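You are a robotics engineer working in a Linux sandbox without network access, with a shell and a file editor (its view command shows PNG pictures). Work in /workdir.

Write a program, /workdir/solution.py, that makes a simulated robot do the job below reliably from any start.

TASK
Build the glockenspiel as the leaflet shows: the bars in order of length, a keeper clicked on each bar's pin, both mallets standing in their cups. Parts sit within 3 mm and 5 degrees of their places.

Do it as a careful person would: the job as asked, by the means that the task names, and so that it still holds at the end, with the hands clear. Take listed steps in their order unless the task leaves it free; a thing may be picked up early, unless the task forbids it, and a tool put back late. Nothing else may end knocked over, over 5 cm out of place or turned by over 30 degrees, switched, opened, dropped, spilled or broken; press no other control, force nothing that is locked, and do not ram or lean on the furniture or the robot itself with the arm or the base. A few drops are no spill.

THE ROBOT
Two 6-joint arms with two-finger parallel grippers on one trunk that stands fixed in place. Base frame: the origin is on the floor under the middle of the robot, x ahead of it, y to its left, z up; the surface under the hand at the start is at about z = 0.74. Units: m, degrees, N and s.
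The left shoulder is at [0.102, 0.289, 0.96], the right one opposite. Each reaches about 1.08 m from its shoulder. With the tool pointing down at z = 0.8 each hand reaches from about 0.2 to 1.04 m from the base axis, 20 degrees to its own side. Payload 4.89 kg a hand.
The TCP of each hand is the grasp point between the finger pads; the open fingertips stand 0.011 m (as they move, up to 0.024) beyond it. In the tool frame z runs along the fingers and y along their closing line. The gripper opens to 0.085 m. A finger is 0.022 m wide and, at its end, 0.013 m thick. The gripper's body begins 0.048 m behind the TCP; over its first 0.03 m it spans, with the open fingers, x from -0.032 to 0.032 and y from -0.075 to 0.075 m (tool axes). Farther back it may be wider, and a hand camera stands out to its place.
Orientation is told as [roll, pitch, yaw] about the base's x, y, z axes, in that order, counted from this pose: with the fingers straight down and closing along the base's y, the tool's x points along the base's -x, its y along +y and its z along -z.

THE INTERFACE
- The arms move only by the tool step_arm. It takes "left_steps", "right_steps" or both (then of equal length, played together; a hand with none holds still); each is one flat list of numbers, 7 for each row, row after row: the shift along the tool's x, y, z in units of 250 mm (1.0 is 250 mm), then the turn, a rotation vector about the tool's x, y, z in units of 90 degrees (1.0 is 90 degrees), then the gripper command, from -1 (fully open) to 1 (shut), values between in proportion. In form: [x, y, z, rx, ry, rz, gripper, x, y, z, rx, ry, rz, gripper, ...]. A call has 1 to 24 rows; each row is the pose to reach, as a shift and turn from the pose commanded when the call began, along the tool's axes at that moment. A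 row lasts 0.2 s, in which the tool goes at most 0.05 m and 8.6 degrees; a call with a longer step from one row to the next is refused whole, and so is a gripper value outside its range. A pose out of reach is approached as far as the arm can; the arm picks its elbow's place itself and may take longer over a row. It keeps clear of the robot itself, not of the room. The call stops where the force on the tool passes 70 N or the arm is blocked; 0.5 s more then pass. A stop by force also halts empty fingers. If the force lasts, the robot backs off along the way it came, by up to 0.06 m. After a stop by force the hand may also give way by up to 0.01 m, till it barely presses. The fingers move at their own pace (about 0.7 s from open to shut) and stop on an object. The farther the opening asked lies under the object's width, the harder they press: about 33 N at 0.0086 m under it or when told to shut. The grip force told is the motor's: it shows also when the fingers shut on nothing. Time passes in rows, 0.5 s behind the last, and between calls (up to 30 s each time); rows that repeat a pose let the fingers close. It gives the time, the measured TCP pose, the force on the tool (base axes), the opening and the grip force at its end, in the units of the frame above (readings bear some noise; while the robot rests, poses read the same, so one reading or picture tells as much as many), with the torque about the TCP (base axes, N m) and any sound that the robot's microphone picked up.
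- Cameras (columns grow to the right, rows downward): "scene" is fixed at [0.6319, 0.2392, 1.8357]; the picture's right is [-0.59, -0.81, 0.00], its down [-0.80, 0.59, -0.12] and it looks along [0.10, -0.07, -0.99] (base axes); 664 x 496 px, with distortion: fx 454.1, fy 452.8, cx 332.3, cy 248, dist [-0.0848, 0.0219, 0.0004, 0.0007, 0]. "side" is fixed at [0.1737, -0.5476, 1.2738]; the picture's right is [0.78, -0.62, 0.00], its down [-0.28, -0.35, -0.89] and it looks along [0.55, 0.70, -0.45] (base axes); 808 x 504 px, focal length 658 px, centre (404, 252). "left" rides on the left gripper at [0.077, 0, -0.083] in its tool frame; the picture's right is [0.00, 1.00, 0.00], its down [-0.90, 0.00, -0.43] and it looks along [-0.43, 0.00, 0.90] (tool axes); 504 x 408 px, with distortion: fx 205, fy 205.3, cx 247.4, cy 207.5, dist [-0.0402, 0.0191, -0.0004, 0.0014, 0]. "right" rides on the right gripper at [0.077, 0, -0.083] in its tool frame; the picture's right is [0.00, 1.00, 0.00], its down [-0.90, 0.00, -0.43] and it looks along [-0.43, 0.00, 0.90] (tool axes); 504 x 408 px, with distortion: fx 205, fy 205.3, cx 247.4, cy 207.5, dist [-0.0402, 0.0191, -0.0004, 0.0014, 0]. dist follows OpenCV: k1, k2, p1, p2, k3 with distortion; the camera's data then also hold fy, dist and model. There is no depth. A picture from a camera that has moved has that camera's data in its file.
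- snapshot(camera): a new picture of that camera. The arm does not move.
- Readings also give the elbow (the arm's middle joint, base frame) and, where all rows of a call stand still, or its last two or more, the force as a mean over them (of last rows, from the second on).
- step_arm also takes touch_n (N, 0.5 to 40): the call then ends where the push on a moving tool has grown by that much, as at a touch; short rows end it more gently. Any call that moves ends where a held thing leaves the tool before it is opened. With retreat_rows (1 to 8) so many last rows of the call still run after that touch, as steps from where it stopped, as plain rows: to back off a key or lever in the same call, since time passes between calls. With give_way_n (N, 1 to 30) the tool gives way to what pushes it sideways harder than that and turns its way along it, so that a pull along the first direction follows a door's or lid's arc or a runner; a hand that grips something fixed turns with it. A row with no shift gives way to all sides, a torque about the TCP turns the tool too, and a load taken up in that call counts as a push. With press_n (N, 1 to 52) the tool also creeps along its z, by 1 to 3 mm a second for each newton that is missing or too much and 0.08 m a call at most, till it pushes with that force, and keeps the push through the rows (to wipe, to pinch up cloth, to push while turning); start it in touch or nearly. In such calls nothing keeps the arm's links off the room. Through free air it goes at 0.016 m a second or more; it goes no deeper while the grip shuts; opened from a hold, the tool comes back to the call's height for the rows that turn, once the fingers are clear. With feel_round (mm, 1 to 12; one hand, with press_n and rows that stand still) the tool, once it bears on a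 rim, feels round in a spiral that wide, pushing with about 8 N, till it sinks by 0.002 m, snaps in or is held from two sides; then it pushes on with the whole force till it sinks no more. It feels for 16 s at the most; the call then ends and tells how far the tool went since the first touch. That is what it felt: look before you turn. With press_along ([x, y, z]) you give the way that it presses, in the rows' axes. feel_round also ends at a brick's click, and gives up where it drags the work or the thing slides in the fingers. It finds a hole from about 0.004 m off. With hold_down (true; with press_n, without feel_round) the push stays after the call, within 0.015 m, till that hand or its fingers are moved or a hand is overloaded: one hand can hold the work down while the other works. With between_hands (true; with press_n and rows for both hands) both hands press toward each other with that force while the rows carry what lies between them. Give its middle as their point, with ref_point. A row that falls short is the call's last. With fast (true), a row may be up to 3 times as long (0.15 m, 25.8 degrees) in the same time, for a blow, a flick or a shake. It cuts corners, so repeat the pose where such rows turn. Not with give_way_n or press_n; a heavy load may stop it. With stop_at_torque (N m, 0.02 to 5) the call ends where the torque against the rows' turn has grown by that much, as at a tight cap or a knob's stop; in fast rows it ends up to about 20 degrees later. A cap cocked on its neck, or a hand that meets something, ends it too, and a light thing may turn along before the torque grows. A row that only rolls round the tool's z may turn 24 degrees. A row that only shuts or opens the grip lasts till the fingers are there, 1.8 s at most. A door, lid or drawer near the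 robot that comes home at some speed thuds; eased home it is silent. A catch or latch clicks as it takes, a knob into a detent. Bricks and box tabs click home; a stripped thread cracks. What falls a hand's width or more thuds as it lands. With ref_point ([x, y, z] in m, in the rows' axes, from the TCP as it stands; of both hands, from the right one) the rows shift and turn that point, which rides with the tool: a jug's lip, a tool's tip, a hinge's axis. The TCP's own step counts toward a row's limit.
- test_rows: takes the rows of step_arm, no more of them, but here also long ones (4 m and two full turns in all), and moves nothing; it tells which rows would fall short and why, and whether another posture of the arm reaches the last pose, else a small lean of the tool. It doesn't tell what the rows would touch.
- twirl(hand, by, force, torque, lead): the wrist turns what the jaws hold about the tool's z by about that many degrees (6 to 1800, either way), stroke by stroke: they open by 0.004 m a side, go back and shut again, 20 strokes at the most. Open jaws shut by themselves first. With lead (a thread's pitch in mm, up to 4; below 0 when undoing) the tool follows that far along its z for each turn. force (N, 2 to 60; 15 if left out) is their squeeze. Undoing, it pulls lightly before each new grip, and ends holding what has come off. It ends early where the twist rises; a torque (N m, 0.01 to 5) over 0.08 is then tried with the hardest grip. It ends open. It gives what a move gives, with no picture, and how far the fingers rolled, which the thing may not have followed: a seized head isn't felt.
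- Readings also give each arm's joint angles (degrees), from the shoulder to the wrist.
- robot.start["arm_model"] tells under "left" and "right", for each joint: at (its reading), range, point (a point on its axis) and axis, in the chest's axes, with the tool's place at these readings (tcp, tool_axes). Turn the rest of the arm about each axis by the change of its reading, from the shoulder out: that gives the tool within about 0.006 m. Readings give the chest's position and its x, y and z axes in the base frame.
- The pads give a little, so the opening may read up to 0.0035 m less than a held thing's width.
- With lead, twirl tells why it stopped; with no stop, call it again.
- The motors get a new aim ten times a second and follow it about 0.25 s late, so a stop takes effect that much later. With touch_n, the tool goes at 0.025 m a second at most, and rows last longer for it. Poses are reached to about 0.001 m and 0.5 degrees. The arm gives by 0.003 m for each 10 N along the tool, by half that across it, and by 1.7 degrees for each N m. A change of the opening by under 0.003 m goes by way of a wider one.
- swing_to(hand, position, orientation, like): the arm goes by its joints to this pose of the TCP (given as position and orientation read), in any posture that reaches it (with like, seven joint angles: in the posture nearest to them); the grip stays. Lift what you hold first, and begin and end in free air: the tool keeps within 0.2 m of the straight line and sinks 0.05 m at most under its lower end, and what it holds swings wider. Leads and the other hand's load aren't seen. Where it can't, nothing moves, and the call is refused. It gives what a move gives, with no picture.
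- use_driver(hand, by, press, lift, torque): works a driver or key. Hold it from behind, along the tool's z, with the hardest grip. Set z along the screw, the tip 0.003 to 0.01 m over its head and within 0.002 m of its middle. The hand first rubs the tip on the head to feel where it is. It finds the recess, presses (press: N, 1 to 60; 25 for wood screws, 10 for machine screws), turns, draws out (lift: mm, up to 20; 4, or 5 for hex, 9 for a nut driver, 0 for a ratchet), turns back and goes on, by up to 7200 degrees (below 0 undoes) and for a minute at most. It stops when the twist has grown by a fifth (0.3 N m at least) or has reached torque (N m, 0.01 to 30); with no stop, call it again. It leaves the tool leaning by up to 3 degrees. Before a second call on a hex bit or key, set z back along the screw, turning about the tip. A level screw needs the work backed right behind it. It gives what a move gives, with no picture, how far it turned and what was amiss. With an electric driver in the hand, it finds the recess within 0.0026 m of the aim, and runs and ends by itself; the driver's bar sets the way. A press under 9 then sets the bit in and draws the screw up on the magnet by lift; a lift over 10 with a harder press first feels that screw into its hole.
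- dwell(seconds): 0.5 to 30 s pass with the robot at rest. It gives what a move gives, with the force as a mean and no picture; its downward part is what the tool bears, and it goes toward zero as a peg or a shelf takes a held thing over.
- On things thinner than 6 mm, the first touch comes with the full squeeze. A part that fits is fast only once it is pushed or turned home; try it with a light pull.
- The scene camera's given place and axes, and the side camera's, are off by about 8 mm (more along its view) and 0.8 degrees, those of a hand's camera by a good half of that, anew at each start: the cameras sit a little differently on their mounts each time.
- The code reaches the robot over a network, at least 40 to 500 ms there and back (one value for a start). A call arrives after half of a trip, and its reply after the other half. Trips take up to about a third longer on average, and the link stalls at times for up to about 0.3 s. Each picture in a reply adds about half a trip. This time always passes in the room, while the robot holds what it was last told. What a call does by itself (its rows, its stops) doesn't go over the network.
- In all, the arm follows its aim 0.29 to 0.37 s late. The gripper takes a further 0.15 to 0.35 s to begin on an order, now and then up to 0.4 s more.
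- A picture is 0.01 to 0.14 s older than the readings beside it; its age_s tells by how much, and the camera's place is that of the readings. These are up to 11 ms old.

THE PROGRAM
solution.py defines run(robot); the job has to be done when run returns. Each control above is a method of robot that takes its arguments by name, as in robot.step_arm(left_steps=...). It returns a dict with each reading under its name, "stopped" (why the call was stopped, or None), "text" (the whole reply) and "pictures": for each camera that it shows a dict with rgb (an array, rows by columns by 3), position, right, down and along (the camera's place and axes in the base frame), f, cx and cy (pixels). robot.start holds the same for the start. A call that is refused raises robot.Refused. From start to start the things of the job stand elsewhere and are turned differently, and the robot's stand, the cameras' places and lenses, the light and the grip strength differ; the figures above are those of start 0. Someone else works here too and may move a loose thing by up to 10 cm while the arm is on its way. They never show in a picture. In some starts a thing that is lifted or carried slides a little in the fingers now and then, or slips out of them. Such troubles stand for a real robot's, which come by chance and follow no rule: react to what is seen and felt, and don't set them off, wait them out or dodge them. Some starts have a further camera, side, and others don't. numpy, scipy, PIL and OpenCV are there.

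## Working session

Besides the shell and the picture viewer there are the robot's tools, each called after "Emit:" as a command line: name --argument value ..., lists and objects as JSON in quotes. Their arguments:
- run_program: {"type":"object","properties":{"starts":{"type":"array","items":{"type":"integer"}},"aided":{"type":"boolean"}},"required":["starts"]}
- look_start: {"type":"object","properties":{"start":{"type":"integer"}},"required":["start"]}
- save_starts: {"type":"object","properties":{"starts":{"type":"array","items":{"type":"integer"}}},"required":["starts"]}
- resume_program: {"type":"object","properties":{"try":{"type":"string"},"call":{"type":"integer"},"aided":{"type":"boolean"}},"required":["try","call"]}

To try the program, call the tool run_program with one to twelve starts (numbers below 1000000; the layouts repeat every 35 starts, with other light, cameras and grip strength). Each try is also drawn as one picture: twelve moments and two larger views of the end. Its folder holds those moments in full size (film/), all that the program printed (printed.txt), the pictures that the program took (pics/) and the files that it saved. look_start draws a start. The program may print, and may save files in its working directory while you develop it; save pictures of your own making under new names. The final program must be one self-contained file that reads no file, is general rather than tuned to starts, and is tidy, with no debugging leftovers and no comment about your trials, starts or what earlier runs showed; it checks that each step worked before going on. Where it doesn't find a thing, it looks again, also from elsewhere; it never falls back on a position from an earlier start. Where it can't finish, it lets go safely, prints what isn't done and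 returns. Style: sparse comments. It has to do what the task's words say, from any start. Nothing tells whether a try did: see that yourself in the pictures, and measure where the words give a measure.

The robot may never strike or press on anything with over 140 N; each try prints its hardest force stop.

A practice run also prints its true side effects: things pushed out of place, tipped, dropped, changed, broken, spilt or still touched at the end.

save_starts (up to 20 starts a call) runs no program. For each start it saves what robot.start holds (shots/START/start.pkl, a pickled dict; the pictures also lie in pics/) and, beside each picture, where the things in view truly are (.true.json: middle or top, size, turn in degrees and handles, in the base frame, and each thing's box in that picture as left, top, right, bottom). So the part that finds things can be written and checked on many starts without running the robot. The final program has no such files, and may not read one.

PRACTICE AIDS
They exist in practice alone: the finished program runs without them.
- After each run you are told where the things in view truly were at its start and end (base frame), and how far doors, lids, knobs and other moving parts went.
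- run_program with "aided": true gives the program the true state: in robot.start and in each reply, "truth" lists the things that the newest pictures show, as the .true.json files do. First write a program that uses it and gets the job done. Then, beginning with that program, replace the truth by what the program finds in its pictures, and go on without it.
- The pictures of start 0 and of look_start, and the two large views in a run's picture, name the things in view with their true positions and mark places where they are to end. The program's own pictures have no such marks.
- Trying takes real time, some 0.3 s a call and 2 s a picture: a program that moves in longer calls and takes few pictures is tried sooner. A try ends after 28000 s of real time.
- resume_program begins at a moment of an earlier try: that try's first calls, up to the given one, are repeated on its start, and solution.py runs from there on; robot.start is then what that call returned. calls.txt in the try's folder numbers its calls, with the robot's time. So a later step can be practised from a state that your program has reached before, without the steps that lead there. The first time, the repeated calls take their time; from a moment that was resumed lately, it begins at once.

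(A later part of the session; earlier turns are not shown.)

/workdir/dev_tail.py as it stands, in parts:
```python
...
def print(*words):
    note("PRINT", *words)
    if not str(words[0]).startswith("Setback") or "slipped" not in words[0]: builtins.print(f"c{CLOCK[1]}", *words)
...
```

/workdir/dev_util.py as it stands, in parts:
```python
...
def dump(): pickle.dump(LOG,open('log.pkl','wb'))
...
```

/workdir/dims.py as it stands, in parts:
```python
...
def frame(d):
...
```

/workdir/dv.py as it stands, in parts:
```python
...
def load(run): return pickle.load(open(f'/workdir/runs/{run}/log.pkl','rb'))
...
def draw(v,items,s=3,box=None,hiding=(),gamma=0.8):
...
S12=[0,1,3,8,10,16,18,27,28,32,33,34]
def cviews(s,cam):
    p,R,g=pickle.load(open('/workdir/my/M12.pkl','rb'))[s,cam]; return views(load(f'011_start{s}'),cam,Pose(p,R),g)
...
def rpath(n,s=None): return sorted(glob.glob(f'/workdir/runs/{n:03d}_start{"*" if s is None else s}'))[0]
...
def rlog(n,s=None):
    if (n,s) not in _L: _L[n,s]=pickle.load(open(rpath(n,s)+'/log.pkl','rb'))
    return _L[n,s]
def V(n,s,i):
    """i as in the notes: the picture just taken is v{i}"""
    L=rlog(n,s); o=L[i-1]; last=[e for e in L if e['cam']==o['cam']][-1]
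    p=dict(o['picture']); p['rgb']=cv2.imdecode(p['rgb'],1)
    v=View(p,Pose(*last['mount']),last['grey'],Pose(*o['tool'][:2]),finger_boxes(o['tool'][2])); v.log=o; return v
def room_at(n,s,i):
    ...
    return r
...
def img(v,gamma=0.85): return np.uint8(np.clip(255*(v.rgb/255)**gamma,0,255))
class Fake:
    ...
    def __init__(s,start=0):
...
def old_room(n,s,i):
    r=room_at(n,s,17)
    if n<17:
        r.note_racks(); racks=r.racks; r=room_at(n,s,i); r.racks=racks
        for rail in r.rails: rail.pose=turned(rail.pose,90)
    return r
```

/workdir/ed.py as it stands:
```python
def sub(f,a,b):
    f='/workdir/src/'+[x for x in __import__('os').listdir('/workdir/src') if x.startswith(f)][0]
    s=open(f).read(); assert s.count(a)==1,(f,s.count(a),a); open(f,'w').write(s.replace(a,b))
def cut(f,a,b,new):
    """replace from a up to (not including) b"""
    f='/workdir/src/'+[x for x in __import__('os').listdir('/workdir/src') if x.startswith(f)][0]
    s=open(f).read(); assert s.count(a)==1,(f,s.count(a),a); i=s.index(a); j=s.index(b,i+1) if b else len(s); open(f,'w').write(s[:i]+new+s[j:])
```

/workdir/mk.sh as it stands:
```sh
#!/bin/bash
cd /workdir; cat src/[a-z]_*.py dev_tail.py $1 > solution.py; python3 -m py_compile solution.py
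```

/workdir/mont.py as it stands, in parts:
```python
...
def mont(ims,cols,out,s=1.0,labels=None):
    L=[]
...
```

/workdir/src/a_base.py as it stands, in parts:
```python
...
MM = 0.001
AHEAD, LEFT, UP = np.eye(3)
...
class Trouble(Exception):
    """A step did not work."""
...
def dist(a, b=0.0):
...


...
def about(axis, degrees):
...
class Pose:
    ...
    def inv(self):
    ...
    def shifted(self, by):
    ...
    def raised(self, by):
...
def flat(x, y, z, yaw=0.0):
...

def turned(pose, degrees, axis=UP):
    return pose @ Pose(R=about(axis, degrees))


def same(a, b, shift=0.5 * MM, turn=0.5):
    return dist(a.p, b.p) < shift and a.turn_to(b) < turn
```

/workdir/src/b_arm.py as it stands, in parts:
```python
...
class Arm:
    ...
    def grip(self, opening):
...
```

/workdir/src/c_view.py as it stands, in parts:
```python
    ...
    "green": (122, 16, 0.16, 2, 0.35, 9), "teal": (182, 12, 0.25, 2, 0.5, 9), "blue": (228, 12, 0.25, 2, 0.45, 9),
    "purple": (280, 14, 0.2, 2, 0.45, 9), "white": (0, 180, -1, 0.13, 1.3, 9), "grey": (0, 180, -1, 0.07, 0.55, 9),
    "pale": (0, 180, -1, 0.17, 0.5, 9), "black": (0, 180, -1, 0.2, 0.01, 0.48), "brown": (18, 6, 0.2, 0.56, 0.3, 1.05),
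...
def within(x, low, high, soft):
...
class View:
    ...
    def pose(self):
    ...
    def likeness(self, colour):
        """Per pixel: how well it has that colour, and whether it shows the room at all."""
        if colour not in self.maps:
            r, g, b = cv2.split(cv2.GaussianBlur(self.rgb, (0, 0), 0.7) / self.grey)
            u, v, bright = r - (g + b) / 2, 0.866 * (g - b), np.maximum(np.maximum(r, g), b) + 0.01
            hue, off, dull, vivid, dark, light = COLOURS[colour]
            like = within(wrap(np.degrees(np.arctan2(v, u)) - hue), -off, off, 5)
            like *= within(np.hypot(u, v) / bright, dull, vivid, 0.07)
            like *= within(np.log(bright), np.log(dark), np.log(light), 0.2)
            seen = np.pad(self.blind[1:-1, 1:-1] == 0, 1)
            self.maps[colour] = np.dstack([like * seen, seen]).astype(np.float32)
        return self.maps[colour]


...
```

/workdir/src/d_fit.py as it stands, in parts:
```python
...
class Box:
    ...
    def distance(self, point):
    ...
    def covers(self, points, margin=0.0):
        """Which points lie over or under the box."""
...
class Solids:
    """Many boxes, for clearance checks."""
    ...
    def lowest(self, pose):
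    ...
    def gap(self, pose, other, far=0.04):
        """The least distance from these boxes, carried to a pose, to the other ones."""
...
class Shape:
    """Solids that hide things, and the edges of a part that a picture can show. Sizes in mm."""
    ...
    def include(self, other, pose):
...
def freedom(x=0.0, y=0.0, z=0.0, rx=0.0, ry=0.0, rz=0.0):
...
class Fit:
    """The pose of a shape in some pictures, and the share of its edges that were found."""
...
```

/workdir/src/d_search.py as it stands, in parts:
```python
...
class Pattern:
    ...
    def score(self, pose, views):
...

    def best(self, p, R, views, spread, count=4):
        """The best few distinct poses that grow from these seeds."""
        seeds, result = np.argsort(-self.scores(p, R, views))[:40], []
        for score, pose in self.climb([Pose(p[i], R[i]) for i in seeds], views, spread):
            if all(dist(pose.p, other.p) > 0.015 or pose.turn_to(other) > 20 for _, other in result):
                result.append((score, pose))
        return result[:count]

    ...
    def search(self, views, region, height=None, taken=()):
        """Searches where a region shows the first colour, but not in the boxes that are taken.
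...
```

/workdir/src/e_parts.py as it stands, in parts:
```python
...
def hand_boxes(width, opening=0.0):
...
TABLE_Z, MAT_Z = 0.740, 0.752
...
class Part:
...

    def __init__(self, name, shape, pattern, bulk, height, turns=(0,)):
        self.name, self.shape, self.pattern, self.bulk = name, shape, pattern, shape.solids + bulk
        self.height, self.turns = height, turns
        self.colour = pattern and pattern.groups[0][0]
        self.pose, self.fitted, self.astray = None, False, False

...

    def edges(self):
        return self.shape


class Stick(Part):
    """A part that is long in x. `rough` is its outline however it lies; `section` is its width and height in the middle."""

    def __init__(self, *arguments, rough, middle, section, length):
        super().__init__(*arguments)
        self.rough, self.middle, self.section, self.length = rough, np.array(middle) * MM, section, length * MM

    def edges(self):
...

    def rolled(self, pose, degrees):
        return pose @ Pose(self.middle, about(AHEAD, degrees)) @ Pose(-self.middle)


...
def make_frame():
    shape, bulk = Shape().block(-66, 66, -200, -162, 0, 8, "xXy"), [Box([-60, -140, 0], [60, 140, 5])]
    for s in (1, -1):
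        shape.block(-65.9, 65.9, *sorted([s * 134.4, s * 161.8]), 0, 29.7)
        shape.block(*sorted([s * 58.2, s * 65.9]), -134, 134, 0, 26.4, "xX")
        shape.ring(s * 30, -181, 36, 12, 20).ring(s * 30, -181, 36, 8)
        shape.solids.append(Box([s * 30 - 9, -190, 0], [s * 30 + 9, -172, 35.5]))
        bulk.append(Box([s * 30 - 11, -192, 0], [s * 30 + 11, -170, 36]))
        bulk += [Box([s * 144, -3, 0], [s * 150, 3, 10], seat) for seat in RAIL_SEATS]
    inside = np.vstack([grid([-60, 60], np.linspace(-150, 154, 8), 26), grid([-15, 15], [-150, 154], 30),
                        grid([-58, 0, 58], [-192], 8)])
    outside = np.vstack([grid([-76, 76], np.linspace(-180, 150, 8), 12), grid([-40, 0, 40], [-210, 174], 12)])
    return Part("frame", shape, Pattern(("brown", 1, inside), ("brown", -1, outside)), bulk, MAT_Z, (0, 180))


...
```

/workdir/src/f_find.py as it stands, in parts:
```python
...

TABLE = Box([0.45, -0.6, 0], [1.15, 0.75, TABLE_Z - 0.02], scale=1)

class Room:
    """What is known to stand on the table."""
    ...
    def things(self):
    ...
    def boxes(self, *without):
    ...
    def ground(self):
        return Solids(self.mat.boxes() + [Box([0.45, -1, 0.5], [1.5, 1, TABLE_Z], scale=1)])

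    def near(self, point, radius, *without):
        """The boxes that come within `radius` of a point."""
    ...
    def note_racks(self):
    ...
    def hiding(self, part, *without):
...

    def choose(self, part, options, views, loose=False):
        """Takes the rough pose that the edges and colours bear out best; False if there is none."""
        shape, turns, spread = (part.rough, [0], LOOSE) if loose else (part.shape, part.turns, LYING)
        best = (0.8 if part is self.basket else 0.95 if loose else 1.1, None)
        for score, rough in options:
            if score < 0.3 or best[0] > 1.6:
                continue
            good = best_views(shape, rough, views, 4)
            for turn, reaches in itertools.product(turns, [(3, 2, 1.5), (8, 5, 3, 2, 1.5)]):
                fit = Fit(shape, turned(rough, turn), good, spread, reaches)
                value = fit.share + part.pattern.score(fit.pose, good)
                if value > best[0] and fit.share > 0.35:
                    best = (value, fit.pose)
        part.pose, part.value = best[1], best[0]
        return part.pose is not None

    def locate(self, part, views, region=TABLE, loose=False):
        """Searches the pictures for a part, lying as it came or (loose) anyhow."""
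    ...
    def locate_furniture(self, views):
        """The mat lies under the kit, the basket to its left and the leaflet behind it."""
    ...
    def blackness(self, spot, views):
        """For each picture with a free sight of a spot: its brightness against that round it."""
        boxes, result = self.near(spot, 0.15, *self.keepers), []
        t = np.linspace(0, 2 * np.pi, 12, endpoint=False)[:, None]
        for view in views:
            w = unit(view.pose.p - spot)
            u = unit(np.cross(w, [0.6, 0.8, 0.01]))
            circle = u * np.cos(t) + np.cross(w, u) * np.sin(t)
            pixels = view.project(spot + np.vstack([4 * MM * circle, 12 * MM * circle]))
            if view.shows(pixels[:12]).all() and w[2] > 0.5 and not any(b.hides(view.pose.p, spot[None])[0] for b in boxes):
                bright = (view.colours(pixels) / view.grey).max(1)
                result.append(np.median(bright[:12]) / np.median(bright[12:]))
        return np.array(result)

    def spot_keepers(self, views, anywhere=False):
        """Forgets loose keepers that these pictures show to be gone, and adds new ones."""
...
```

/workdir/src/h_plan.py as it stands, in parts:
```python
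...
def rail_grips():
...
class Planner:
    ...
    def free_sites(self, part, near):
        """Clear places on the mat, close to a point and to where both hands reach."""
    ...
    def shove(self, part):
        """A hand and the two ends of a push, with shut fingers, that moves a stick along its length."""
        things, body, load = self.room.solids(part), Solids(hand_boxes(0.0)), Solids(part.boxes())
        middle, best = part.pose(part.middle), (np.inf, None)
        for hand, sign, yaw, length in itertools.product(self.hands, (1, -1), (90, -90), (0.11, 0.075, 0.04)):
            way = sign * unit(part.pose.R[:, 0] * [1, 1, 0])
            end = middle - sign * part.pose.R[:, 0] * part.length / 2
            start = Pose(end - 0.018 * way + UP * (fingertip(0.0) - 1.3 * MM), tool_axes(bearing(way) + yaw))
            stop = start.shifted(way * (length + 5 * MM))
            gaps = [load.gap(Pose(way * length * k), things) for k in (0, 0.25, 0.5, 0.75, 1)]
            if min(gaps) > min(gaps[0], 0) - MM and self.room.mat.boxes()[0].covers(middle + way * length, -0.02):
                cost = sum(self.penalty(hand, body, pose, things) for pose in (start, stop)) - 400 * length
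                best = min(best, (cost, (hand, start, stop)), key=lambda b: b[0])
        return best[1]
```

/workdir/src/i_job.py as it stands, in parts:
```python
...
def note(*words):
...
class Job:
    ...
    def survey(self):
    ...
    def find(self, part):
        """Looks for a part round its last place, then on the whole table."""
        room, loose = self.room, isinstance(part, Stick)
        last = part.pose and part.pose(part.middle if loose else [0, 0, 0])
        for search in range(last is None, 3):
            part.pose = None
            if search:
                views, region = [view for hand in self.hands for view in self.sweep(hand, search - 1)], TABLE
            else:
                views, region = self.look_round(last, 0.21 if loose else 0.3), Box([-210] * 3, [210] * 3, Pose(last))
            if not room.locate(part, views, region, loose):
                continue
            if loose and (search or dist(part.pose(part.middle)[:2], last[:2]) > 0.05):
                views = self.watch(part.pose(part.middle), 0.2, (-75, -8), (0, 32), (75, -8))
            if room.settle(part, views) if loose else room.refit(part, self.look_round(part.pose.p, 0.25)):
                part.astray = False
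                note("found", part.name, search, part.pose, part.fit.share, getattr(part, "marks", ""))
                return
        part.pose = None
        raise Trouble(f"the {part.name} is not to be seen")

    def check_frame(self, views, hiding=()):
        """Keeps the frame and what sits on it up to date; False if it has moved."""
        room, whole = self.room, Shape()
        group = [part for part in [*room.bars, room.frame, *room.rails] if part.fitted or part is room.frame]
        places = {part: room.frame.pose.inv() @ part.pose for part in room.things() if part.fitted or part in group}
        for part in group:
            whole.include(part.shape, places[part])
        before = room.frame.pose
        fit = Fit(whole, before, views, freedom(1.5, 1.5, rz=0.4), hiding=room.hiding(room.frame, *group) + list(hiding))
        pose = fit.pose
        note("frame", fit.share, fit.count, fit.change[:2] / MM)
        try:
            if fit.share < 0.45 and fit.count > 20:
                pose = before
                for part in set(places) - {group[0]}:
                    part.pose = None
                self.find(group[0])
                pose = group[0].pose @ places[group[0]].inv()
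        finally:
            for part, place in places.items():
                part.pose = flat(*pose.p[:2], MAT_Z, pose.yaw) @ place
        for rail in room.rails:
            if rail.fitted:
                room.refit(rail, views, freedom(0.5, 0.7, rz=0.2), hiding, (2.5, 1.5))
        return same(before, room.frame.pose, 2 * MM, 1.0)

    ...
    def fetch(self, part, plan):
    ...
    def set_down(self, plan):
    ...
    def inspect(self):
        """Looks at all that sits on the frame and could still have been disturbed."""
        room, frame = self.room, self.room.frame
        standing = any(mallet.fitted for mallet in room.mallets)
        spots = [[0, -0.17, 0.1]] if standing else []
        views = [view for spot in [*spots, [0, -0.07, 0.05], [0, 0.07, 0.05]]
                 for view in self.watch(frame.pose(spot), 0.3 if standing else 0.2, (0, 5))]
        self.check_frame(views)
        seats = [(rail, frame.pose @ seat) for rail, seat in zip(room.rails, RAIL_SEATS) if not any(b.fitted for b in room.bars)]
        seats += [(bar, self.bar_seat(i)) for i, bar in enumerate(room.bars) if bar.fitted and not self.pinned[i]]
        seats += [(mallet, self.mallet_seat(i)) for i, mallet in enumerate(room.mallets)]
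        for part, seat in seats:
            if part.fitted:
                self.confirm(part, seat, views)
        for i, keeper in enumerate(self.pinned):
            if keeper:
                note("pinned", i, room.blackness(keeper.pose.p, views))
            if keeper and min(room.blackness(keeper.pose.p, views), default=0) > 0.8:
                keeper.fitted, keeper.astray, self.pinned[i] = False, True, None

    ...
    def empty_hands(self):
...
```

```bash
cd /workdir && cat > t.py <<'E'
from dv import *
np.set_printoptions(precision=2)
for n,s in ((19,16),(19,17)):
    for l in open(rpath(n,s)+'/notes.txt'):
        w=l.split()
        if len(w)>4 and w[3]=='frame':
            i=int(w[2][1:]); o=rlog(n,s)[i-1]
            if not o['hold'] or (o['hold'][0]=='keeper' and i%3): continue
            v=V(n,s,i); r=room_at(n,s,i)
            group=[p for p in [*r.bars,r.frame,*r.rails] if p.fitted or p is r.frame]
            whole=Shape()
            for p in group: whole.include(p.shape,r.frame.pose.inv()@p.pose)
            part=[t for t in r.things() if t.name==o['hold'][0]][0]
            hid=r.hiding(r.frame,*group)+part.boxes(v.tool@Pose(*o['hold'][1:]))
            out=[]
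            for fr in (freedom(1.5,1.5,rz=0.4),freedom(1.5,1.5,1.5,rz=0.4),freedom(1.5,1.5,1.5,0.3,0.3,0.4)):
                f=Fit(whole,r.frame.pose,[v],fr,hiding=hid)
                out.append(f"{f.share:.2f} {f.change[:3]/MM}")
            print(s,i,o['cam'][0],part.name[:8],*out,np.degrees(f.change[3:]))
E
python3 t.py
```

```text
16 18 l red rail 0.70 [-0.4  0.5  0. ] 0.85 [0.1  0.65 0.64] 0.86 [0.15 0.64 0.73] [0.1  0.05 0.04]
16 21 l green ra 0.88 [0.32 0.19 0.  ] 0.88 [0.22 0.21 0.22] 0.90 [0.07 0.26 0.48] [ 0.14  0.04 -0.02]
16 26 l red bar 0.83 [ 0.22 -0.03  0.  ] 0.81 [ 0.26 -0.02 -0.15] 0.82 [ 0.26 -0.01 -0.16] [-0.02  0.    0.01]
16 29 l orange b 0.89 [-0.01  0.08  0.  ] 0.90 [ 0.01  0.11 -0.11] 0.91 [-0.06  0.09 -0.05] [-0.07  0.06 -0.02]
16 32 l yellow b 0.90 [ 0.01 -0.04  0.  ] 0.89 [ 0.01 -0.05  0.01] 0.90 [-0.07 -0.08  0.06] [-0.05  0.07 -0.05]
16 35 l green ba 0.91 [-0.03  0.13  0.  ] 0.94 [-0.07  0.05  0.16] 0.93 [-0.06  0.07  0.15] [-0.02 -0.02 -0.  ]
16 38 r teal bar 0.61 [0.2  0.49 0.  ] 0.81 [0.01 0.17 0.69] 0.80 [-0.04  0.16  0.7 ] [ 0.01  0.07 -0.02]
16 41 r blue bar 0.64 [-0.05 -0.2   0.  ] 0.78 [-0.22 -0.27  0.52] 0.76 [-0.25 -0.26  0.53] [-0.01  0.04 -0.05]
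16 44 r purple b 0.57 [0.16 0.56 0.  ] 0.77 [-0.31  0.03  0.74] 0.74 [-0.34  0.08  0.77] [-0.06  0.05 -0.06]
16 47 r white ba 0.58 [ 0.24 -0.    0.  ] 0.67 [-0.04 -0.36  0.55] 0.66 [-0.11 -0.36  0.56] [-0.05  0.1  -0.05]
16 54 l keeper 0.73 [0.18 0.01 0.  ] 0.77 [ 0.18 -0.02  0.46] 0.82 [ 0.18 -0.05  0.43] [-0.03  0.29  0.05]
16 66 l keeper 0.75 [-0.27  0.26  0.  ] 0.84 [0.16 0.02 0.58] 0.84 [ 0.13 -0.01  0.55] [-0.05  0.06 -0.03]
16 78 l keeper 0.85 [ 0.14 -0.19  0.  ] 0.87 [ 0.25 -0.3   0.22] 0.86 [ 0.29 -0.3   0.25] [ 0.01 -0.04 -0.02]
16 92 r mallet 0.45 [0.16 0.52 0.  ] 0.75 [ 0.22 -0.75  1.17] 0.81 [ 0.06 -0.08  1.28] [ 0.19 -0.05  0.06]
16 97 r mallet 0.54 [0.99 0.95 0.  ] 0.74 [-0.54 -0.67  1.18] 0.76 [0.07 0.51 1.09] [ 0.18 -0.18  0.01]
17 18 l red rail 0.82 [-0.06 -0.09  0.  ] 0.84 [0.15 0.06 0.38] 0.85 [0.18 0.05 0.41] [ 0.02  0.05 -0.04]
17 21 l green ra 0.87 [0.24 0.3  0.  ] 0.87 [0.09 0.38 0.37] 0.87 [0.1  0.38 0.36] [-0.01  0.01 -0.01]
17 26 l red bar 0.87 [-0.18 -0.1   0.  ] 0.86 [-0.1  -0.07 -0.32] 0.86 [-0.14 -0.08 -0.29] [0.01 0.05 0.03]
17 29 l orange b 0.91 [-0.05  0.15  0.  ] 0.90 [-0.09  0.1   0.2 ] 0.90 [-0.18  0.06  0.26] [-0.01  0.1   0.  ]
17 32 l yellow b 0.92 [0.04 0.07 0.  ] 0.93 [ 0.06  0.08 -0.07] 0.93 [ 0.03  0.07 -0.06] [-0.    0.04 -0.05]
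17 35 l green ba 0.81 [-0.    0.25  0.  ] 0.92 [-0.1   0.13  0.46] 0.92 [-0.07  0.12  0.48] [ 0.02 -0.04  0.02]
17 38 r teal bar 0.66 [0.24 0.18 0.  ] 0.83 [ 0.15 -0.11  0.53] 0.83 [ 0.12 -0.06  0.51] [-0.03  0.02 -0.09]
17 41 r blue bar 0.58 [0.14 0.31 0.  ] 0.79 [-0.1  -0.17  0.75] 0.77 [-0.13 -0.21  0.76] [0.04 0.02 0.01]
17 44 r purple b 0.60 [0.15 0.37 0.  ] 0.75 [-0.31 -0.32  0.88] 0.75 [-0.28 -0.31  0.87] [ 0.01 -0.03  0.01]
17 47 r white ba 0.58 [0.2 0.2 0. ] 0.73 [-0.5  -0.58  0.89] 0.71 [-0.56 -0.6   0.91] [-0.03  0.1   0.08]
17 54 l keeper 0.77 [-0.09  0.16  0.  ] 0.81 [-0.11  0.16  0.47] 0.82 [-0.14  0.07  0.57] [-0.14  0.17  0.04]
17 75 l keeper 0.76 [0.18 0.18 0.  ] 0.82 [0.39 0.14 0.43] 0.79 [0.33 0.23 0.47] [0.18 0.11 0.07]
17 87 l keeper 0.60 [-0.15 -0.36  0.  ] 0.75 [ 0.39 -1.36  1.17] 0.75 [ 0.31 -1.34  1.18] [0.03 0.09 0.03]
17 91 r mallet 0.47 [0.14 0.04 0.  ] 0.76 [ 0.19 -0.71  1.11] 0.78 [-0.11 -0.37  1.23] [0.16 0.05 0.02]
17 93 r mallet 0.63 [0.62 0.43 0.  ] 0.72 [ 0.19 -0.25  0.66] 0.74 [-0.02  0.06  1.33] [ 0.27 -0.05  0.02]
```

```bash
cd /workdir && cat > e.py <<'E'
from ed import *
sub('i_','freedom(1.5, 1.5, rz=0.4), hiding','freedom(1.5, 1.5, 1.0, rz=0.4), hiding')
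sub('i_','if fit.share < 0.45 and fit.count > 20:','if fit.share < 0.53 and fit.count > 20:')
sub('i_','part.pose = flat(*pose.p[:2], MAT_Z, pose.yaw) @ place','part.pose = flat(*pose.p[:2], np.clip(pose.p[2], MAT_Z - 1.5 * MM, MAT_Z + 1.5 * MM), pose.yaw) @ place')
sub('i_','fit.change[:2] / MM)','fit.change[:3] / MM)')
sub('i_','''note("pinned", i, room.blackness(keeper.pose.p, views))''','''note("pinned", i, room.blackness(keeper.pose.raised(2 * MM).p, views))''')
sub('i_','min(room.blackness(keeper.pose.p, views), default=0)','min(room.blackness(keeper.pose.raised(2 * MM).p, views), default=0)')
sub('f_','''boxes, result = self.near(spot, 0.15, *self.keepers), []''','''boxes, result = [box for box in self.near(spot, 0.15, *self.keepers) if box.distance(spot) > 3 * MM], []''')
sub('i_','.raised(2 * MM).p, views))','.p, views))')
sub('i_','keeper.pose.raised(2 * MM).p, views), default','keeper.pose.p, views), default')
E
python3 e.py; cat > x2.py <<'E'
def work(self):
    room, planner = self.room, self.planner
    self.survey()
    def attempt(f, *a):
        note("state", f.__name__)
        try: f(*a)
        except Trouble as t: print("Setback", t); self.empty_hands()
    def tip(part, roll, grips):
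        for g in grips: g.rolls = [(0, roll)]
        def ways(part, grip):
            pose = Pose(R=about(AHEAD, roll)) @ Pose(-part.middle)
            tool = pose.raised(-Solids(part.bulk).lowest(pose)) @ grip.tool
            yield 0, [tool.raised(max(0.0, 1.5 * MM - Solids(hand_boxes(grip.width + 0.012)).lowest(tool)))]
        plan = planner.plan(part, grips, planner.free_sites(part, part.pose.p), ways, 0.012)
        if not plan: raise Trouble("no tip plan")
        self.fetch(part, plan); self.set_down(plan)
    for bar in (room.bars[0], room.bars[7]):
        bar.pose = bar.rolled(bar.pose, 180)
        attempt(self.lay_out, bar); attempt(self.find, bar)
        for _ in range(3):
            if bar.pose.tilt > 30: attempt(self.lay_out, bar); attempt(self.find, bar)
    rail = room.rails[0]
    attempt(tip, rail, 58, list(rail_grips())); attempt(self.find, rail)
    for _ in range(3):
        if rail.pose.tilt > 30: attempt(self.lay_out, rail); attempt(self.find, rail)
Job.work = work
E
./mk.sh x2.py
```

```text
(no output)
```

Emit:
run_program --starts '[16]' --aided true

```text
start 16: the program ran to its end; ended at 495 s after 207 calls; force stops 0; side effects: none; picture: runs/020_start16/film.png
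truly, at the start (base frame, m): glockenspiel frame middle [0.668, 0.192, 0.772], turned -88.0 degrees; red felt rail middle [0.78, 0.175, 0.767], turned -90.0 degrees; green felt rail middle [0.833, 0.175, 0.762], turned -90.0 degrees; red note bar middle [0.66, -0.179, 0.764], turned -90.0 degrees; orange note bar middle [0.66, -0.065, 0.764], turned -90.0 degrees; yellow note bar middle [0.66, -0.236, 0.764], turned -90.0 degrees; green note bar middle [0.66, -0.122, 0.764], turned -90.0 degrees; teal note bar middle [0.838, -0.122, 0.764], turned -90.0 degrees; blue note bar middle [0.838, -0.236, 0.764], turned -90.0 degrees; purple note bar middle [0.838, -0.065, 0.764], turned -90.0 degrees; white note bar middle [0.838, -0.179, 0.764], turned -90.0 degrees; mallet middle [0.741, -0.297, 0.767], turned -90.0 degrees; mallet middle [0.741, -0.347, 0.767], turned -90.0 degrees; bar keeper middle [0.875, 0.118, 0.758], turned 175.0 degrees; bar keeper middle [0.78, 0.355, 0.758], turned 140.0 degrees; bar keeper middle [0.927, 0.35, 0.746], turned -89.0 degrees
truly, at the end (base frame, m): glockenspiel frame middle [0.668, 0.192, 0.772], turned -88.0 degrees; red felt rail middle [0.78, 0.175, 0.767], turned -90.0 degrees; green felt rail middle [0.833, 0.175, 0.762], turned -90.0 degrees; red note bar middle [0.884, 0.261, 0.755], turned -180.0 degrees; orange note bar middle [0.66, -0.065, 0.764], turned -90.0 degrees; yellow note bar middle [0.66, -0.236, 0.764], turned -90.0 degrees; green note bar middle [0.66, -0.122, 0.764], turned -90.0 degrees; teal note bar middle [0.838, -0.122, 0.764], turned -90.0 degrees; blue note bar middle [0.838, -0.236, 0.764], turned -90.0 degrees; purple note bar middle [0.838, -0.065, 0.764], turned -90.0 degrees; white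 note bar middle [0.839, -0.179, 0.764], turned -90.0 degrees; mallet middle [0.741, -0.297, 0.767], turned -90.0 degrees; mallet middle [0.741, -0.347, 0.767], turned -90.0 degrees; bar keeper middle [0.875, 0.118, 0.758], turned 175.0 degrees; bar keeper middle [0.78, 0.355, 0.758], turned 140.0 degrees; bar keeper middle [0.927, 0.35, 0.746], turned -89.0 degrees
c145 Setback no hand gets at the white bar
c199 Setback no tip plan
c207 Not done: mount the red rail; mount the green rail; lay the red bar; lay the orange bar; lay the yellow bar; lay the green bar; lay the teal bar; lay the blue bar; lay the purple bar; lay the white bar; click a keeper on the red bar; click a keeper on the orange bar; click a keeper on the yellow bar; click a keeper on the green bar; click a keeper on the teal bar; click a keeper on the blue bar; click a keeper on the purple bar; click a keeper on the white bar; stand mallet 1 in its cup; stand mallet 2 in its cup.
```

```bash
cd /workdir && tail -n +4 runs/020_start16/notes.txt | cut -c1-200
```

```text
c35 t83 v16 state lay_out
c35 t83 v16 lay out red bar left 16.24 <[ 594.5 -179.6  785.7] [179.9  52.    0. ]v> <[882.4 218.6 890.3] [-90. -53.   0.]v> 7
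c39 t112 v17 pre red bar 0.9114 <[-0.1 -0.1  0. ] [-0.1  0.   0. ]>
c42 t117 v17 took 0.0261 <[ 0.  -0.  -0.1] [0.  0.1 0. ]>
c46 t130 v17 set down [-0.33 -0.72  1.02] [0.5 0.5 1.1]
c48 t139 v17 pivoted [-1.15 -0.73  0.74] [ 0.6 -2.4  2. ] 0.0261
c50 t143 v17 state find
c56 t154 v20 found red bar 0 <[881.  259.6 752. ] [90.2  0.   0. ]v> 0.9865 [0.03704 nan 0 nan]
c56 t154 v20 state lay_out
c56 t154 v20 lay out red bar left 10.44 <[880.7 316.  779. ] [90.2 38.   0. ]v> <[882.4 218.8 882.4] [-90. -67.   0.]v> 7
c58 t159 v21 pre red bar 0.962 <[-0.3 -0.1  0. ] [-0.1  0.   0. ]>
c61 t164 v21 took 0.0259 <[-0.2  0.  -0.7] [-0.  -0.1  0. ]>
c65 t179 v21 set down [0.47 0.16 0.81] [-0.6 -0.9  0.1]
c67 t188 v21 pivoted [ 0.45 -0.33  1.74] [ 0.4 -1.2  2.5] 0.0259
c69 t191 v21 state find
c75 t202 v24 found red bar 0 <[882.2 260.2 758. ] [-89.9   0.    0. ]> 0.9381 [0.5309 nan 0 nan]
c75 t202 v24 state lay_out
c75 t202 v24 shove <[ 758.4 -179.5  787. ] [89.9  0.   0. ]v> <[ 803.4 -179.6  787. ] [89.9  0.   0. ]v>
c80 t219 v24 state find
c145 t360 v52 found white bar 2 <[1106.7 -398.8  812.9] [-179.    59.4    0.2]v> 0.5701 [0 nan 0 nan]
c145 t360 v52 state lay_out
c145 t360 v52 PRINT Setback no hand gets at the white bar
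c145 t360 v52 state find
c199 t468 v77 found white bar 2 <[ 837.1 -179.7  767. ] [-0.2  0.   0. ]> 0.9859 [0.4074 nan 0 nan]
c199 t468 v77 state tip
c199 t468 v77 PRINT Setback no tip plan
c199 t468 v77 state find
c206 t490 v80 found red rail 0 <[778.3 173.5 752. ] [89.9  0.   0. ]> 0.7376 
c207 t495 v80 PRINT Not done: mount the red rail; mount the green rail; lay the red bar; lay the orange bar; lay the yellow bar; lay the green bar; lay the teal bar; lay the blue bar; lay the purple b
```

```bash
cd /workdir && sed -n 75,82p runs/020_start16/calls.txt; cat > t.py <<'E'
from dv import *
np.set_printoptions(precision=2)
r=room_at(20,16,24); vs=[V(20,16,i) for i in (25,26,27)]
for i in (24,25,26,27,30): print([(t['centre'],t['yaw']) for t in rlog(20)[i-1]['truth'] if 'white' in t['name']])
b=r.bars[7]; T=flat(0.8371,-0.1797,0.767,0)
print([v.tool for v in vs], b.pattern.score(T,vs), vs[0].grey)
ims=[]
for v in vs:
    ims.append(draw(v,[(b.rough,T)],s=1)); 
for v in vs: ims.append(np.uint8(255*v.likeness('white')[...,[0,0,0]]))
mont(ims,3,'my/a.png')
b.pose=None
for k in range(3):
    o=b.pattern.search(vs,Box([-210]*3,[210]*3,Pose(T.p)),None,[]); print([(round(s,2),p) for s,p in o])
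    print(r.choose(b,o,vs,True),b.value,b.pose)
E
python3 t.py
```

```text
75 202.6 s snapshot
76 208.3 s step_arm
77 212.7 s step_arm
78 214.8 s step_arm
79 216.9 s step_arm
80 219.0 s step_arm
81 221.5 s step_arm
82 221.7 s snapshot
[([0.838, -0.179, 0.764], -90.0)]
[([0.839, -0.179, 0.764], -90.0)]
[([0.839, -0.179, 0.764], -90.0)]
[([0.839, -0.179, 0.764], -90.0)]
[([0.839, -0.179, 0.764], -90.0)]
[<[ 855.9 -182.1  870.6] [75.2 -7.9 -0.3]>, <[ 888.9 -192.4  864.9] [2.5 8.4 6.7]>, <[ 856.3 -177.5  870.3] [-75.2  -7.9   0.3]>] 0.635525007113928 [165.88 158.36 141.38]
[(np.float64(0.75), <[928.   18.1 813.7] [-96.4  -0.3   2.4]>), (np.float64(0.71), <[936.2   2.6 796.5] [160.7 -60.9 -60.5]>), (np.float64(0.68), <[933.1   8.8 803.7] [ 80.6   2.7 -60.5]>), (np.float64(0.67), <[930.1 -12.7 802.9] [39.9 51.2 87.2]>)]
True 1.4271722910656348 <[930.9 -14.8 801.7] [35.3 55.4 85.1]>
[(np.float64(0.69), <[942.5  32.8 790.6] [-95.4   3.4  42. ]>), (np.float64(0.65), <[1050.9  -24.8  763.8] [ 44.   26.8 -33.5]>), (np.float64(0.62), <[ 836.6 -180.3  768.2] [-0.4 -3.6 12. ]>), (np.float64(0.62), <[938.7  16.6 793.8] [125.1 -50.5 -22.3]>)]
True 1.6222248131476968 <[ 837.2 -179.8  767.6] [-0.2  0.2  0.2]>
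[(np.float64(0.76), <[948.   51.4 787.2] [ 85.   -7.9 -19.8]>), (np.float64(0.65), <[936.4   0.7 794.5] [123.2 -49.2 -16. ]>), (np.float64(0.63), <[ 842.3 -188.6  785.9] [ 41.5  53.8 -83.3]>), (np.float64(0.62), <[923.  -30.8 811.9] [119.5 -46.4  -7.7]>)]
True 1.0707362034440735 <[947.9  48.1 785. ] [ 88.7  -6.4 -22.6]>
```

View /workdir/my/a.png

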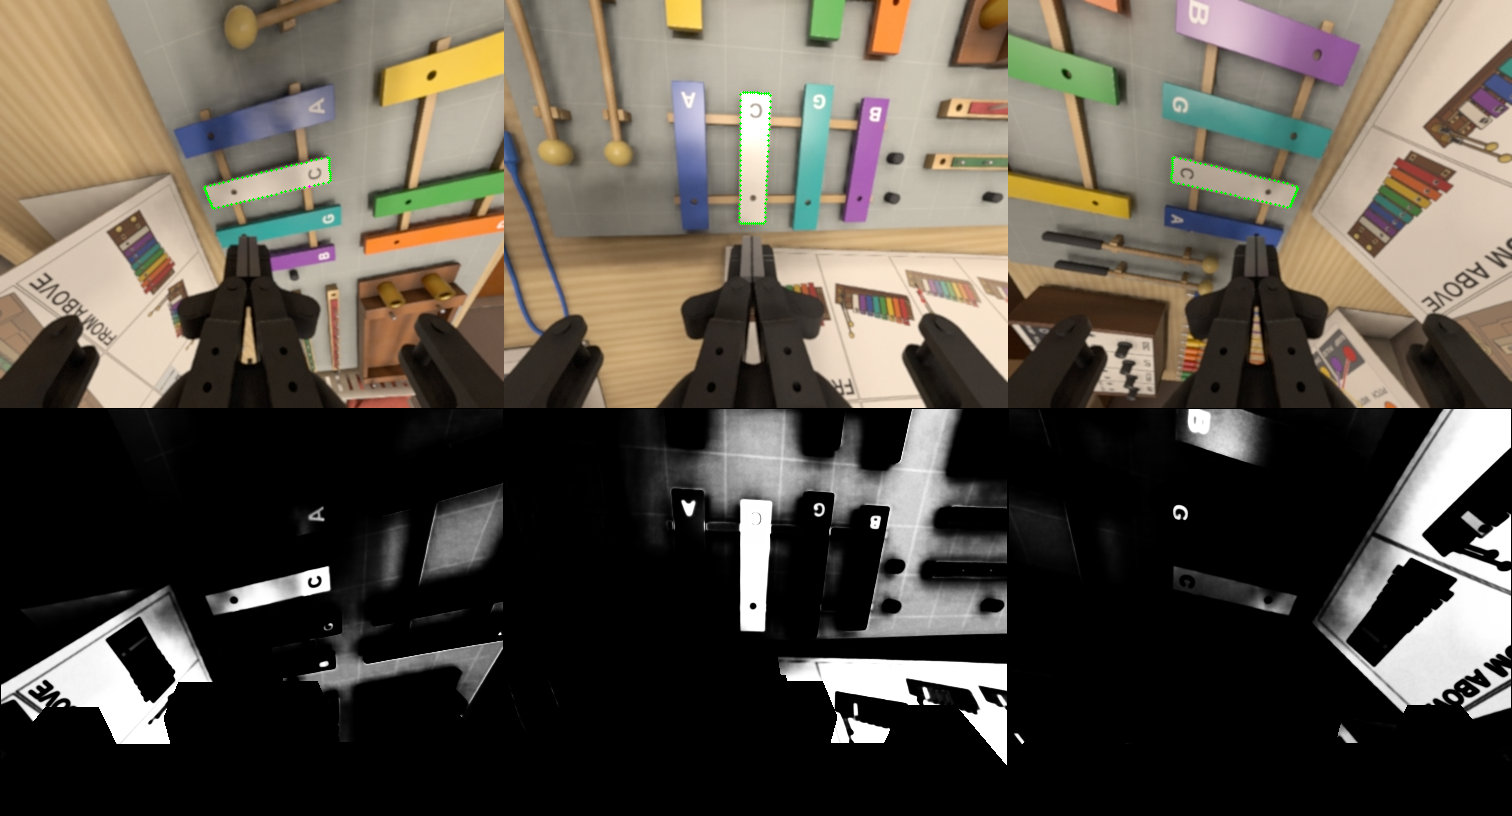

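```bash
cd /workdir && cat > e.py <<'E'
from ed import *
sub('c_','''            like *= within(np.hypot(u, v) / bright, dull, vivid, 0.07)
            like *= within(np.log(bright), np.log(dark), np.log(light), 0.2)
''','''            like *= within(np.hypot(u, v) / bright, dull, vivid, 0.07)
            if colour == "white":  # told from grey by its surroundings, which share its light
                grey = like * (bright > 0.55) + 1e-3
                bright = (bright * cv2.blur(grey, (121, 121)) / cv2.blur(grey * bright, (121, 121))) ** 2.5
            like *= within(np.log(bright), np.log(dark), np.log(light), 0.2)
''')
sub('c_','"white": (0, 180, -1, 0.13, 1.3, 9)','"white": (0, 180, -1, 0.13, 1.55, 99)')
E
python3 e.py; cat > t.py <<'E'
from dv import *
vs=[V(20,16,i) for i in (25,26,27)]+[V(19,17,i) for i in (1,2,6)]+[cviews(s,'right')[0] for s in (1,8,27)]
ims=[np.hstack([img(v),np.uint8(255*v.likeness('white')[...,[0,0,0]])]) for v in vs]
mont(ims,3,'my/a.png',0.55)
E
python3 t.py
```

```text
(no output)
```

View /workdir/my/a.png

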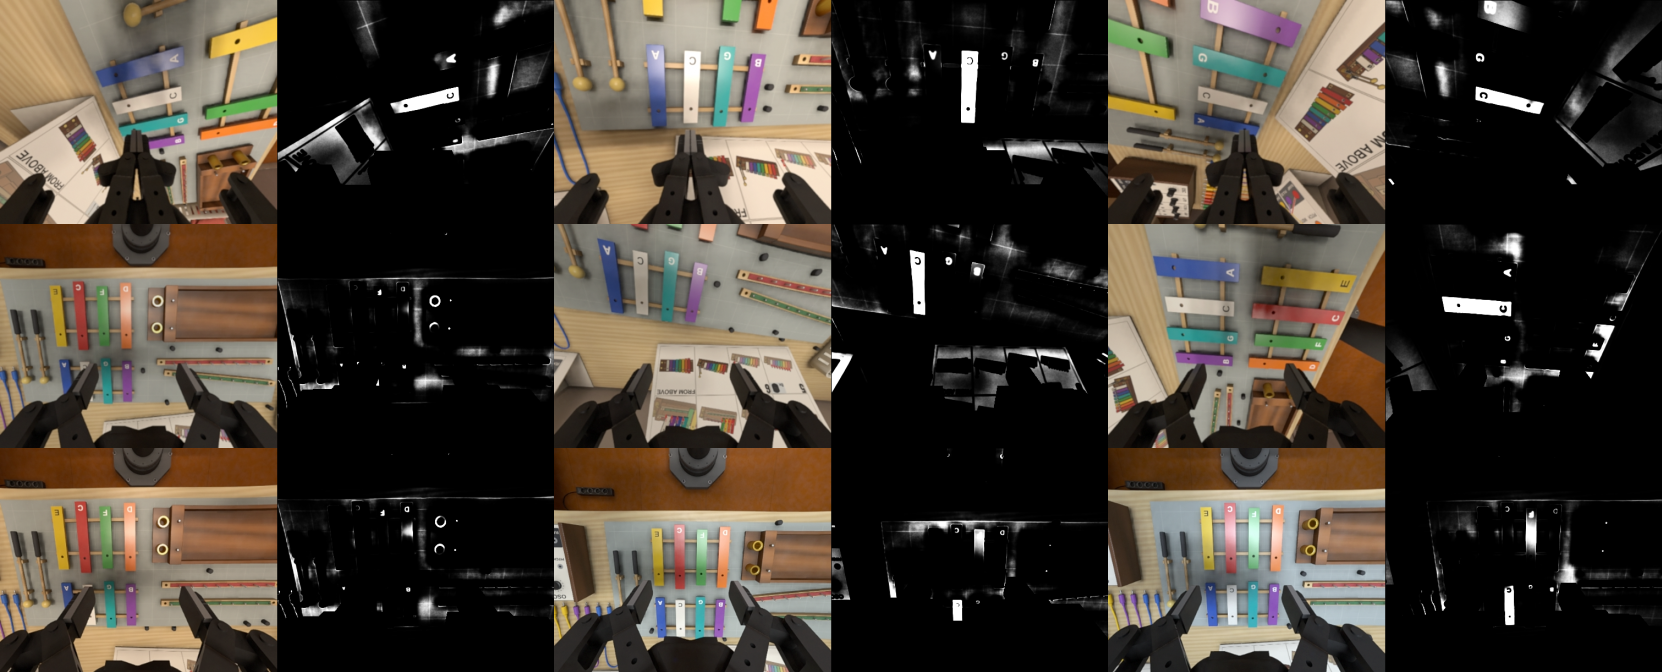

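```bash
cd /workdir && cat > e.py <<'E'
from ed import *
sub('f_','''                if value > best[0] and fit.share > 0.35:''','''                if value > best[0] and fit.share > 0.35 and (not loose or self.rests(part, fit.pose)):''')
sub('f_','''    def choose(self, part, options''','''    def rests(self, part, pose):
        """Whether a part in that pose would touch something without sinking into it."""
        things = Solids(self.boxes(part) + [TABLE_TOP])
        return -7 * MM < Solids(part.shape.solids or part.bulk).gap(pose, things) < (7 + 9 * (not self.racks)) * MM

    def choose(self, part, options''')
sub('f_','''Box([0.45, -1, 0.5], [1.5, 1, TABLE_Z], scale=1)])''','''TABLE_TOP])''')
sub('f_','''TABLE = Box([0.45, -0.6, 0], [1.15, 0.75, TABLE_Z - 0.02], scale=1)''','''TABLE = Box([0.45, -0.6, 0], [1.15, 0.75, TABLE_Z], scale=1)''')
sub('f_','[TABLE_TOP])\n        return -7','[TABLE])\n        return -7')
sub('f_','TABLE_TOP])','TABLE])')
sub('f_',' < (7 + 9 * (not self.racks)) * MM',' < 11 * MM')
sub('d_search','def best(self, p, R, views, spread, count=4):','def best(self, p, R, views, spread, count=6):')
sub('h_','(1, -1), (90, -90), (0.11','(1, -1), (0, 180), (0.11')
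sub('h_','stop = start.shifted(way * (length + 5 * MM))','stop = start.shifted(way * (length + 7 * MM))')
E
python3 e.py; cat > t5.py <<'E'
from dv import *
import multiprocessing as mp
def job(s):
    A,B=cviews(s,'right'),cviews(s,'left'); wide=A[:4]+B[:4]; r=Room(); out=[]; t=time.time(); region=TABLE
    for b in r.bars:
        if r.locate(b,wide,region): region=Box([-290,-290,0],[290,290,0],Pose(np.median([o.pose.p for o in r.bars if o.pose],axis=0)))
    r.locate(r.frame,wide); r.locate_furniture(wide)
    for p in r.bars+r.rails+r.mallets:
        if not p.pose or not r.mat.boxes()[0].covers(p.pose.p): r.locate(p,wide,r.mat.boxes()[0])
    r.note_racks(); r.spot_keepers(A+B)
    out.append(f"{s} missing {[t.name for t in r.things() if not t.pose]} k{len(r.keepers)} low {[(t.name,round(t.value,2)) for t in r.things()[2:16] if t.value<1.3]} |")
    for p in r.bars+r.rails+r.mallets:
        T=p.pose
        for k in range(3 if p is r.bars[7] else 1):
            p.pose=None; ok=r.locate(p,wide,TABLE,True)
            e=dist(p.pose(p.middle),T(p.middle))/MM if ok else -1
            if not 0<=e<8: out.append(f"{p.name}:{e:.0f}/{p.value:.2f}")
        p.pose=T
    pickle.dump([(t.pose.p,t.pose.R) for t in r.things()],open(f'my/room{s}.pkl','wb'))
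    return ' '.join(out)+f' {time.time()-t:.0f}s'
for l in mp.Pool(2).imap(job,S12): print(l,flush=True)
E
OMP_NUM_THREADS=1 timeout 570 python3 t5.py
```

```text
0 missing [] k8 low [('green rail', 1.28)] | 40s
1 missing [] k8 low [] | yellow bar:11/1.19 39s
3 missing [] k8 low [] | mallet:28/1.29 26s
8 missing [] k8 low [] | 28smultiprocessing.pool.RemoteTraceback: 
"""
Traceback (most recent call last):
  File "/workdir/t5.py", line 10, in job
    r.note_racks(); r.spot_keepers(A+B)
                    ~~~~~~~~~~~~~~^^^^^
  File "/workdir/src/f_find.py", line 272, in spot_keepers
    shade |= any(dist(np.cross(cup - spot, way)) < 9 * MM for cup in self.frame.pose(CUPS))
                                                                     ~~~~~~~~~~~~~~~^^^^^^
TypeError: 'NoneType' object is not callable
"""

The above exception was the direct cause of the following exception:

Traceback (most recent call last):
  File "/workdir/t5.py", line 21, in <module>
    for l in mp.Pool(2).imap(job,S12): print(l,flush=True)
             ~~~~~~~~~~~~~~~^^^^^^^^^
TypeError: 'NoneType' object is not callable
```

```bash
cd /workdir && cat > t6.py <<'E'
from dv import *
import multiprocessing as mp
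def job(s):
    A,B=cviews(s,'right'),cviews(s,'left'); wide=A[:4]+B[:4]; r=Room(); out=[s]
    T=[t for t in pickle.load(open(f'runs/011_start{s}/log.pkl','rb'))[0].get('truth',[]) or [] if 'frame' in t['name']]
    for k in range(4):
        o=r.frame.pattern.search(wide,TABLE,MAT_Z); r.choose(r.frame,o,wide); out.append(f"{o[0][0]:.2f}/{r.frame.value:.2f}")
    return out,r.frame.pose,o[0][1],T and (T[0]['centre'],T[0]['yaw'])
for l in mp.Pool(2).imap(job,S12): print(*l,flush=True)
E
OMP_NUM_THREADS=1 timeout 570 python3 t6.py
```

```text
[0, '0.90/1.73', '0.90/1.73', '0.90/1.73', '0.90/1.73'] <[656.  289.8 752. ] [-0.1  0.   0. ]> <[657.  256.5 752. ] [179.7   0.    0. ]> []
[1, '0.94/1.89', '0.94/1.89', '0.94/1.89', '0.94/1.89'] <[655.2 188.8 752. ] [-0.  0.  0.]> <[655.3 189.1 752. ] [-0.6  0.   0. ]> []
[3, '0.91/1.81', '0.91/1.81', '0.91/1.82', '0.91/1.81'] <[643.7 340.7 752. ] [0.2 0.  0. ]> <[640.3 338.1 752. ] [-0.1  0.   0. ]> []
[8, '0.91/1.78', '0.91/1.78', '0.91/1.78', '0.91/1.78'] <[706.5 289.9 752. ] [-0.  0.  0.]> <[707.5 290.9 752. ] [-0.7  0.   0. ]> []
[10, '0.63/1.10', '0.63/1.10', '0.62/1.10', '0.64/1.10'] None <[656.4 132.2 752. ] [179.8   0.    0. ]> []
[16, '0.88/1.79', '0.88/1.79', '0.88/1.79', '0.88/1.79'] <[665.5 210.2 752. ] [2.5 0.  0. ]> <[664.9 203.9 752. ] [1.9 0.  0. ]> []
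[18, '0.83/1.74', '0.84/1.74', '0.83/1.73', '0.84/1.73'] <[642.8 267.2 752. ] [0.5 0.  0. ]> <[639.8 263.9 752. ] [-0.5  0.   0. ]> []
[27, '0.89/1.80', '0.89/1.80', '0.89/1.81', '0.89/1.80'] <[653.9 288.6 752. ] [-0.  0.  0.]> <[655.  253.9 752. ] [179.8   0.    0. ]> []
[28, '0.86/1.77', '0.85/1.76', '0.85/1.77', '0.85/1.77'] <[641.4 262.9 752. ] [-4.8  0.   0. ]> <[640.  268.4 752. ] [-4.  0.  0.]> []
[32, '0.93/1.86', '0.93/1.85', '0.93/1.86', '0.93/1.86'] <[655.  191.3 752. ] [-0.  0.  0.]> <[653.2 191.3 752. ] [-1.  0.  0.]> []
[33, '0.90/1.79', '0.90/1.79', '0.90/1.80', '0.90/1.79'] <[705.6 338.6 752. ] [0. 0. 0.]> <[707.4 338.4 752. ] [1. 0. 0.]> []
[34, '0.97/1.86', '0.97/1.86', '0.97/1.85', '0.97/1.86'] <[704.2 388.4 752. ] [0. 0. 0.]> <[704.8 386.3 752. ] [-0.3  0.   0. ]> []
```

```bash
cd /workdir && cat > e.py <<'E'
from ed import *
sub('e_','''    def __init__(self, name, shape, pattern, bulk, height, turns=(0,)):''','''    def __init__(self, name, shape, pattern, bulk, height, turns=(0,), middle=(0, 0, 0)):''')
sub('e_','''self.height, self.turns = height, turns''','''self.height, self.turns, self.middle = height, turns, np.array(middle) * MM''')
sub('e_','''        super().__init__(*arguments)
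        self.rough, self.middle, self.section, self.length = rough, np.array(middle) * MM, section, length * MM''','''        super().__init__(*arguments, middle=middle)
        self.rough, self.section, self.length = rough, section, length * MM''')
sub('e_','''    def rolled(self, pose, degrees):
        return pose @ Pose(self.middle, about(AHEAD, degrees)) @ Pose(-self.middle)
''','''    def rolled(self, pose, degrees):
        return self.turned(pose, degrees, AHEAD)
''')
sub('e_','''    def edges(self):
        return self.shape

''','''    def edges(self):
        return self.shape

    def turned(self, pose, degrees, axis=UP):
        return pose @ Pose(self.middle, about(axis, degrees)) @ Pose(-self.middle)

''')
sub('e_','bulk, MAT_Z, (0, 180))','bulk, MAT_Z, (0, 180), (0, -19, 0))')
cut('a_','def turned(pose','def same(','')
import re,glob
for f in glob.glob('src/[f-i]_*.py'):
    s=open(f).read(); s=re.sub(r'(?<![\w.])turned\(','part.turned(',s); open(f,'w').write(s)
sub('i_','last = part.pose and part.pose(part.middle if loose else [0, 0, 0])','last = part.pose and part.pose(part.middle)')
E
python3 e.py; sed -i 's/rail.pose=turned(rail.pose,90)/rail.pose=rail.turned(rail.pose,90)/' dv.py; grep -n "turned(" src/*.py | cut -c1-150; cat > t.py <<'E'
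from dv import *
vs=[cviews(10,'left')[i] for i in (0,3)]+[cviews(10,'right')[0]]+[cviews(18,'left')[0]]
ims=[np.hstack([img(v),np.uint8(255*v.likeness('brown')[...,[0,0,0]])]) for v in vs]
mont(ims,2,'my/a.png',0.7)
r=Room(); wide=cviews(10,'right')[:4]+cviews(10,'left')[:4]; r.locate(r.frame,wide); print(r.frame.pose,r.frame.value)
E
python3 t.py
```

```text
src/e_parts.py:52:    def turned(self, pose, degrees, axis=UP):
src/e_parts.py:70:        return self.turned(pose, degrees, AHEAD)
src/f_find.py:14:        options = [[(v, Fit(part.shape, part.turned(pose, turn), [v], freedom(8, 8, 12, 1, 1, 4))) for v, pose in starts]
src/f_find.py:158:                fit = Fit(shape, part.turned(rough, turn), good, spread, reaches)
src/f_find.py:186:            fits = [Fit(part.shape, part.turned(part.pose, turn), views, LOOSE / 3, (3, 2, 1.5), hiding) for turn in part.turns]
src/f_find.py:189:            options = [part.rolled(part.turned(part.pose, turn), roll) for turn in (0, 180) for roll in (0, 180)]
src/i_job.py:264:                part.pose = min((part.pose, part.turned(part.pose, 180)), key=seats[0][1].turn_to)
src/i_job.py:295:                part.pose = min((part.pose, part.turned(part.pose, 180)), key=seat.turn_to)
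None 1.1
```

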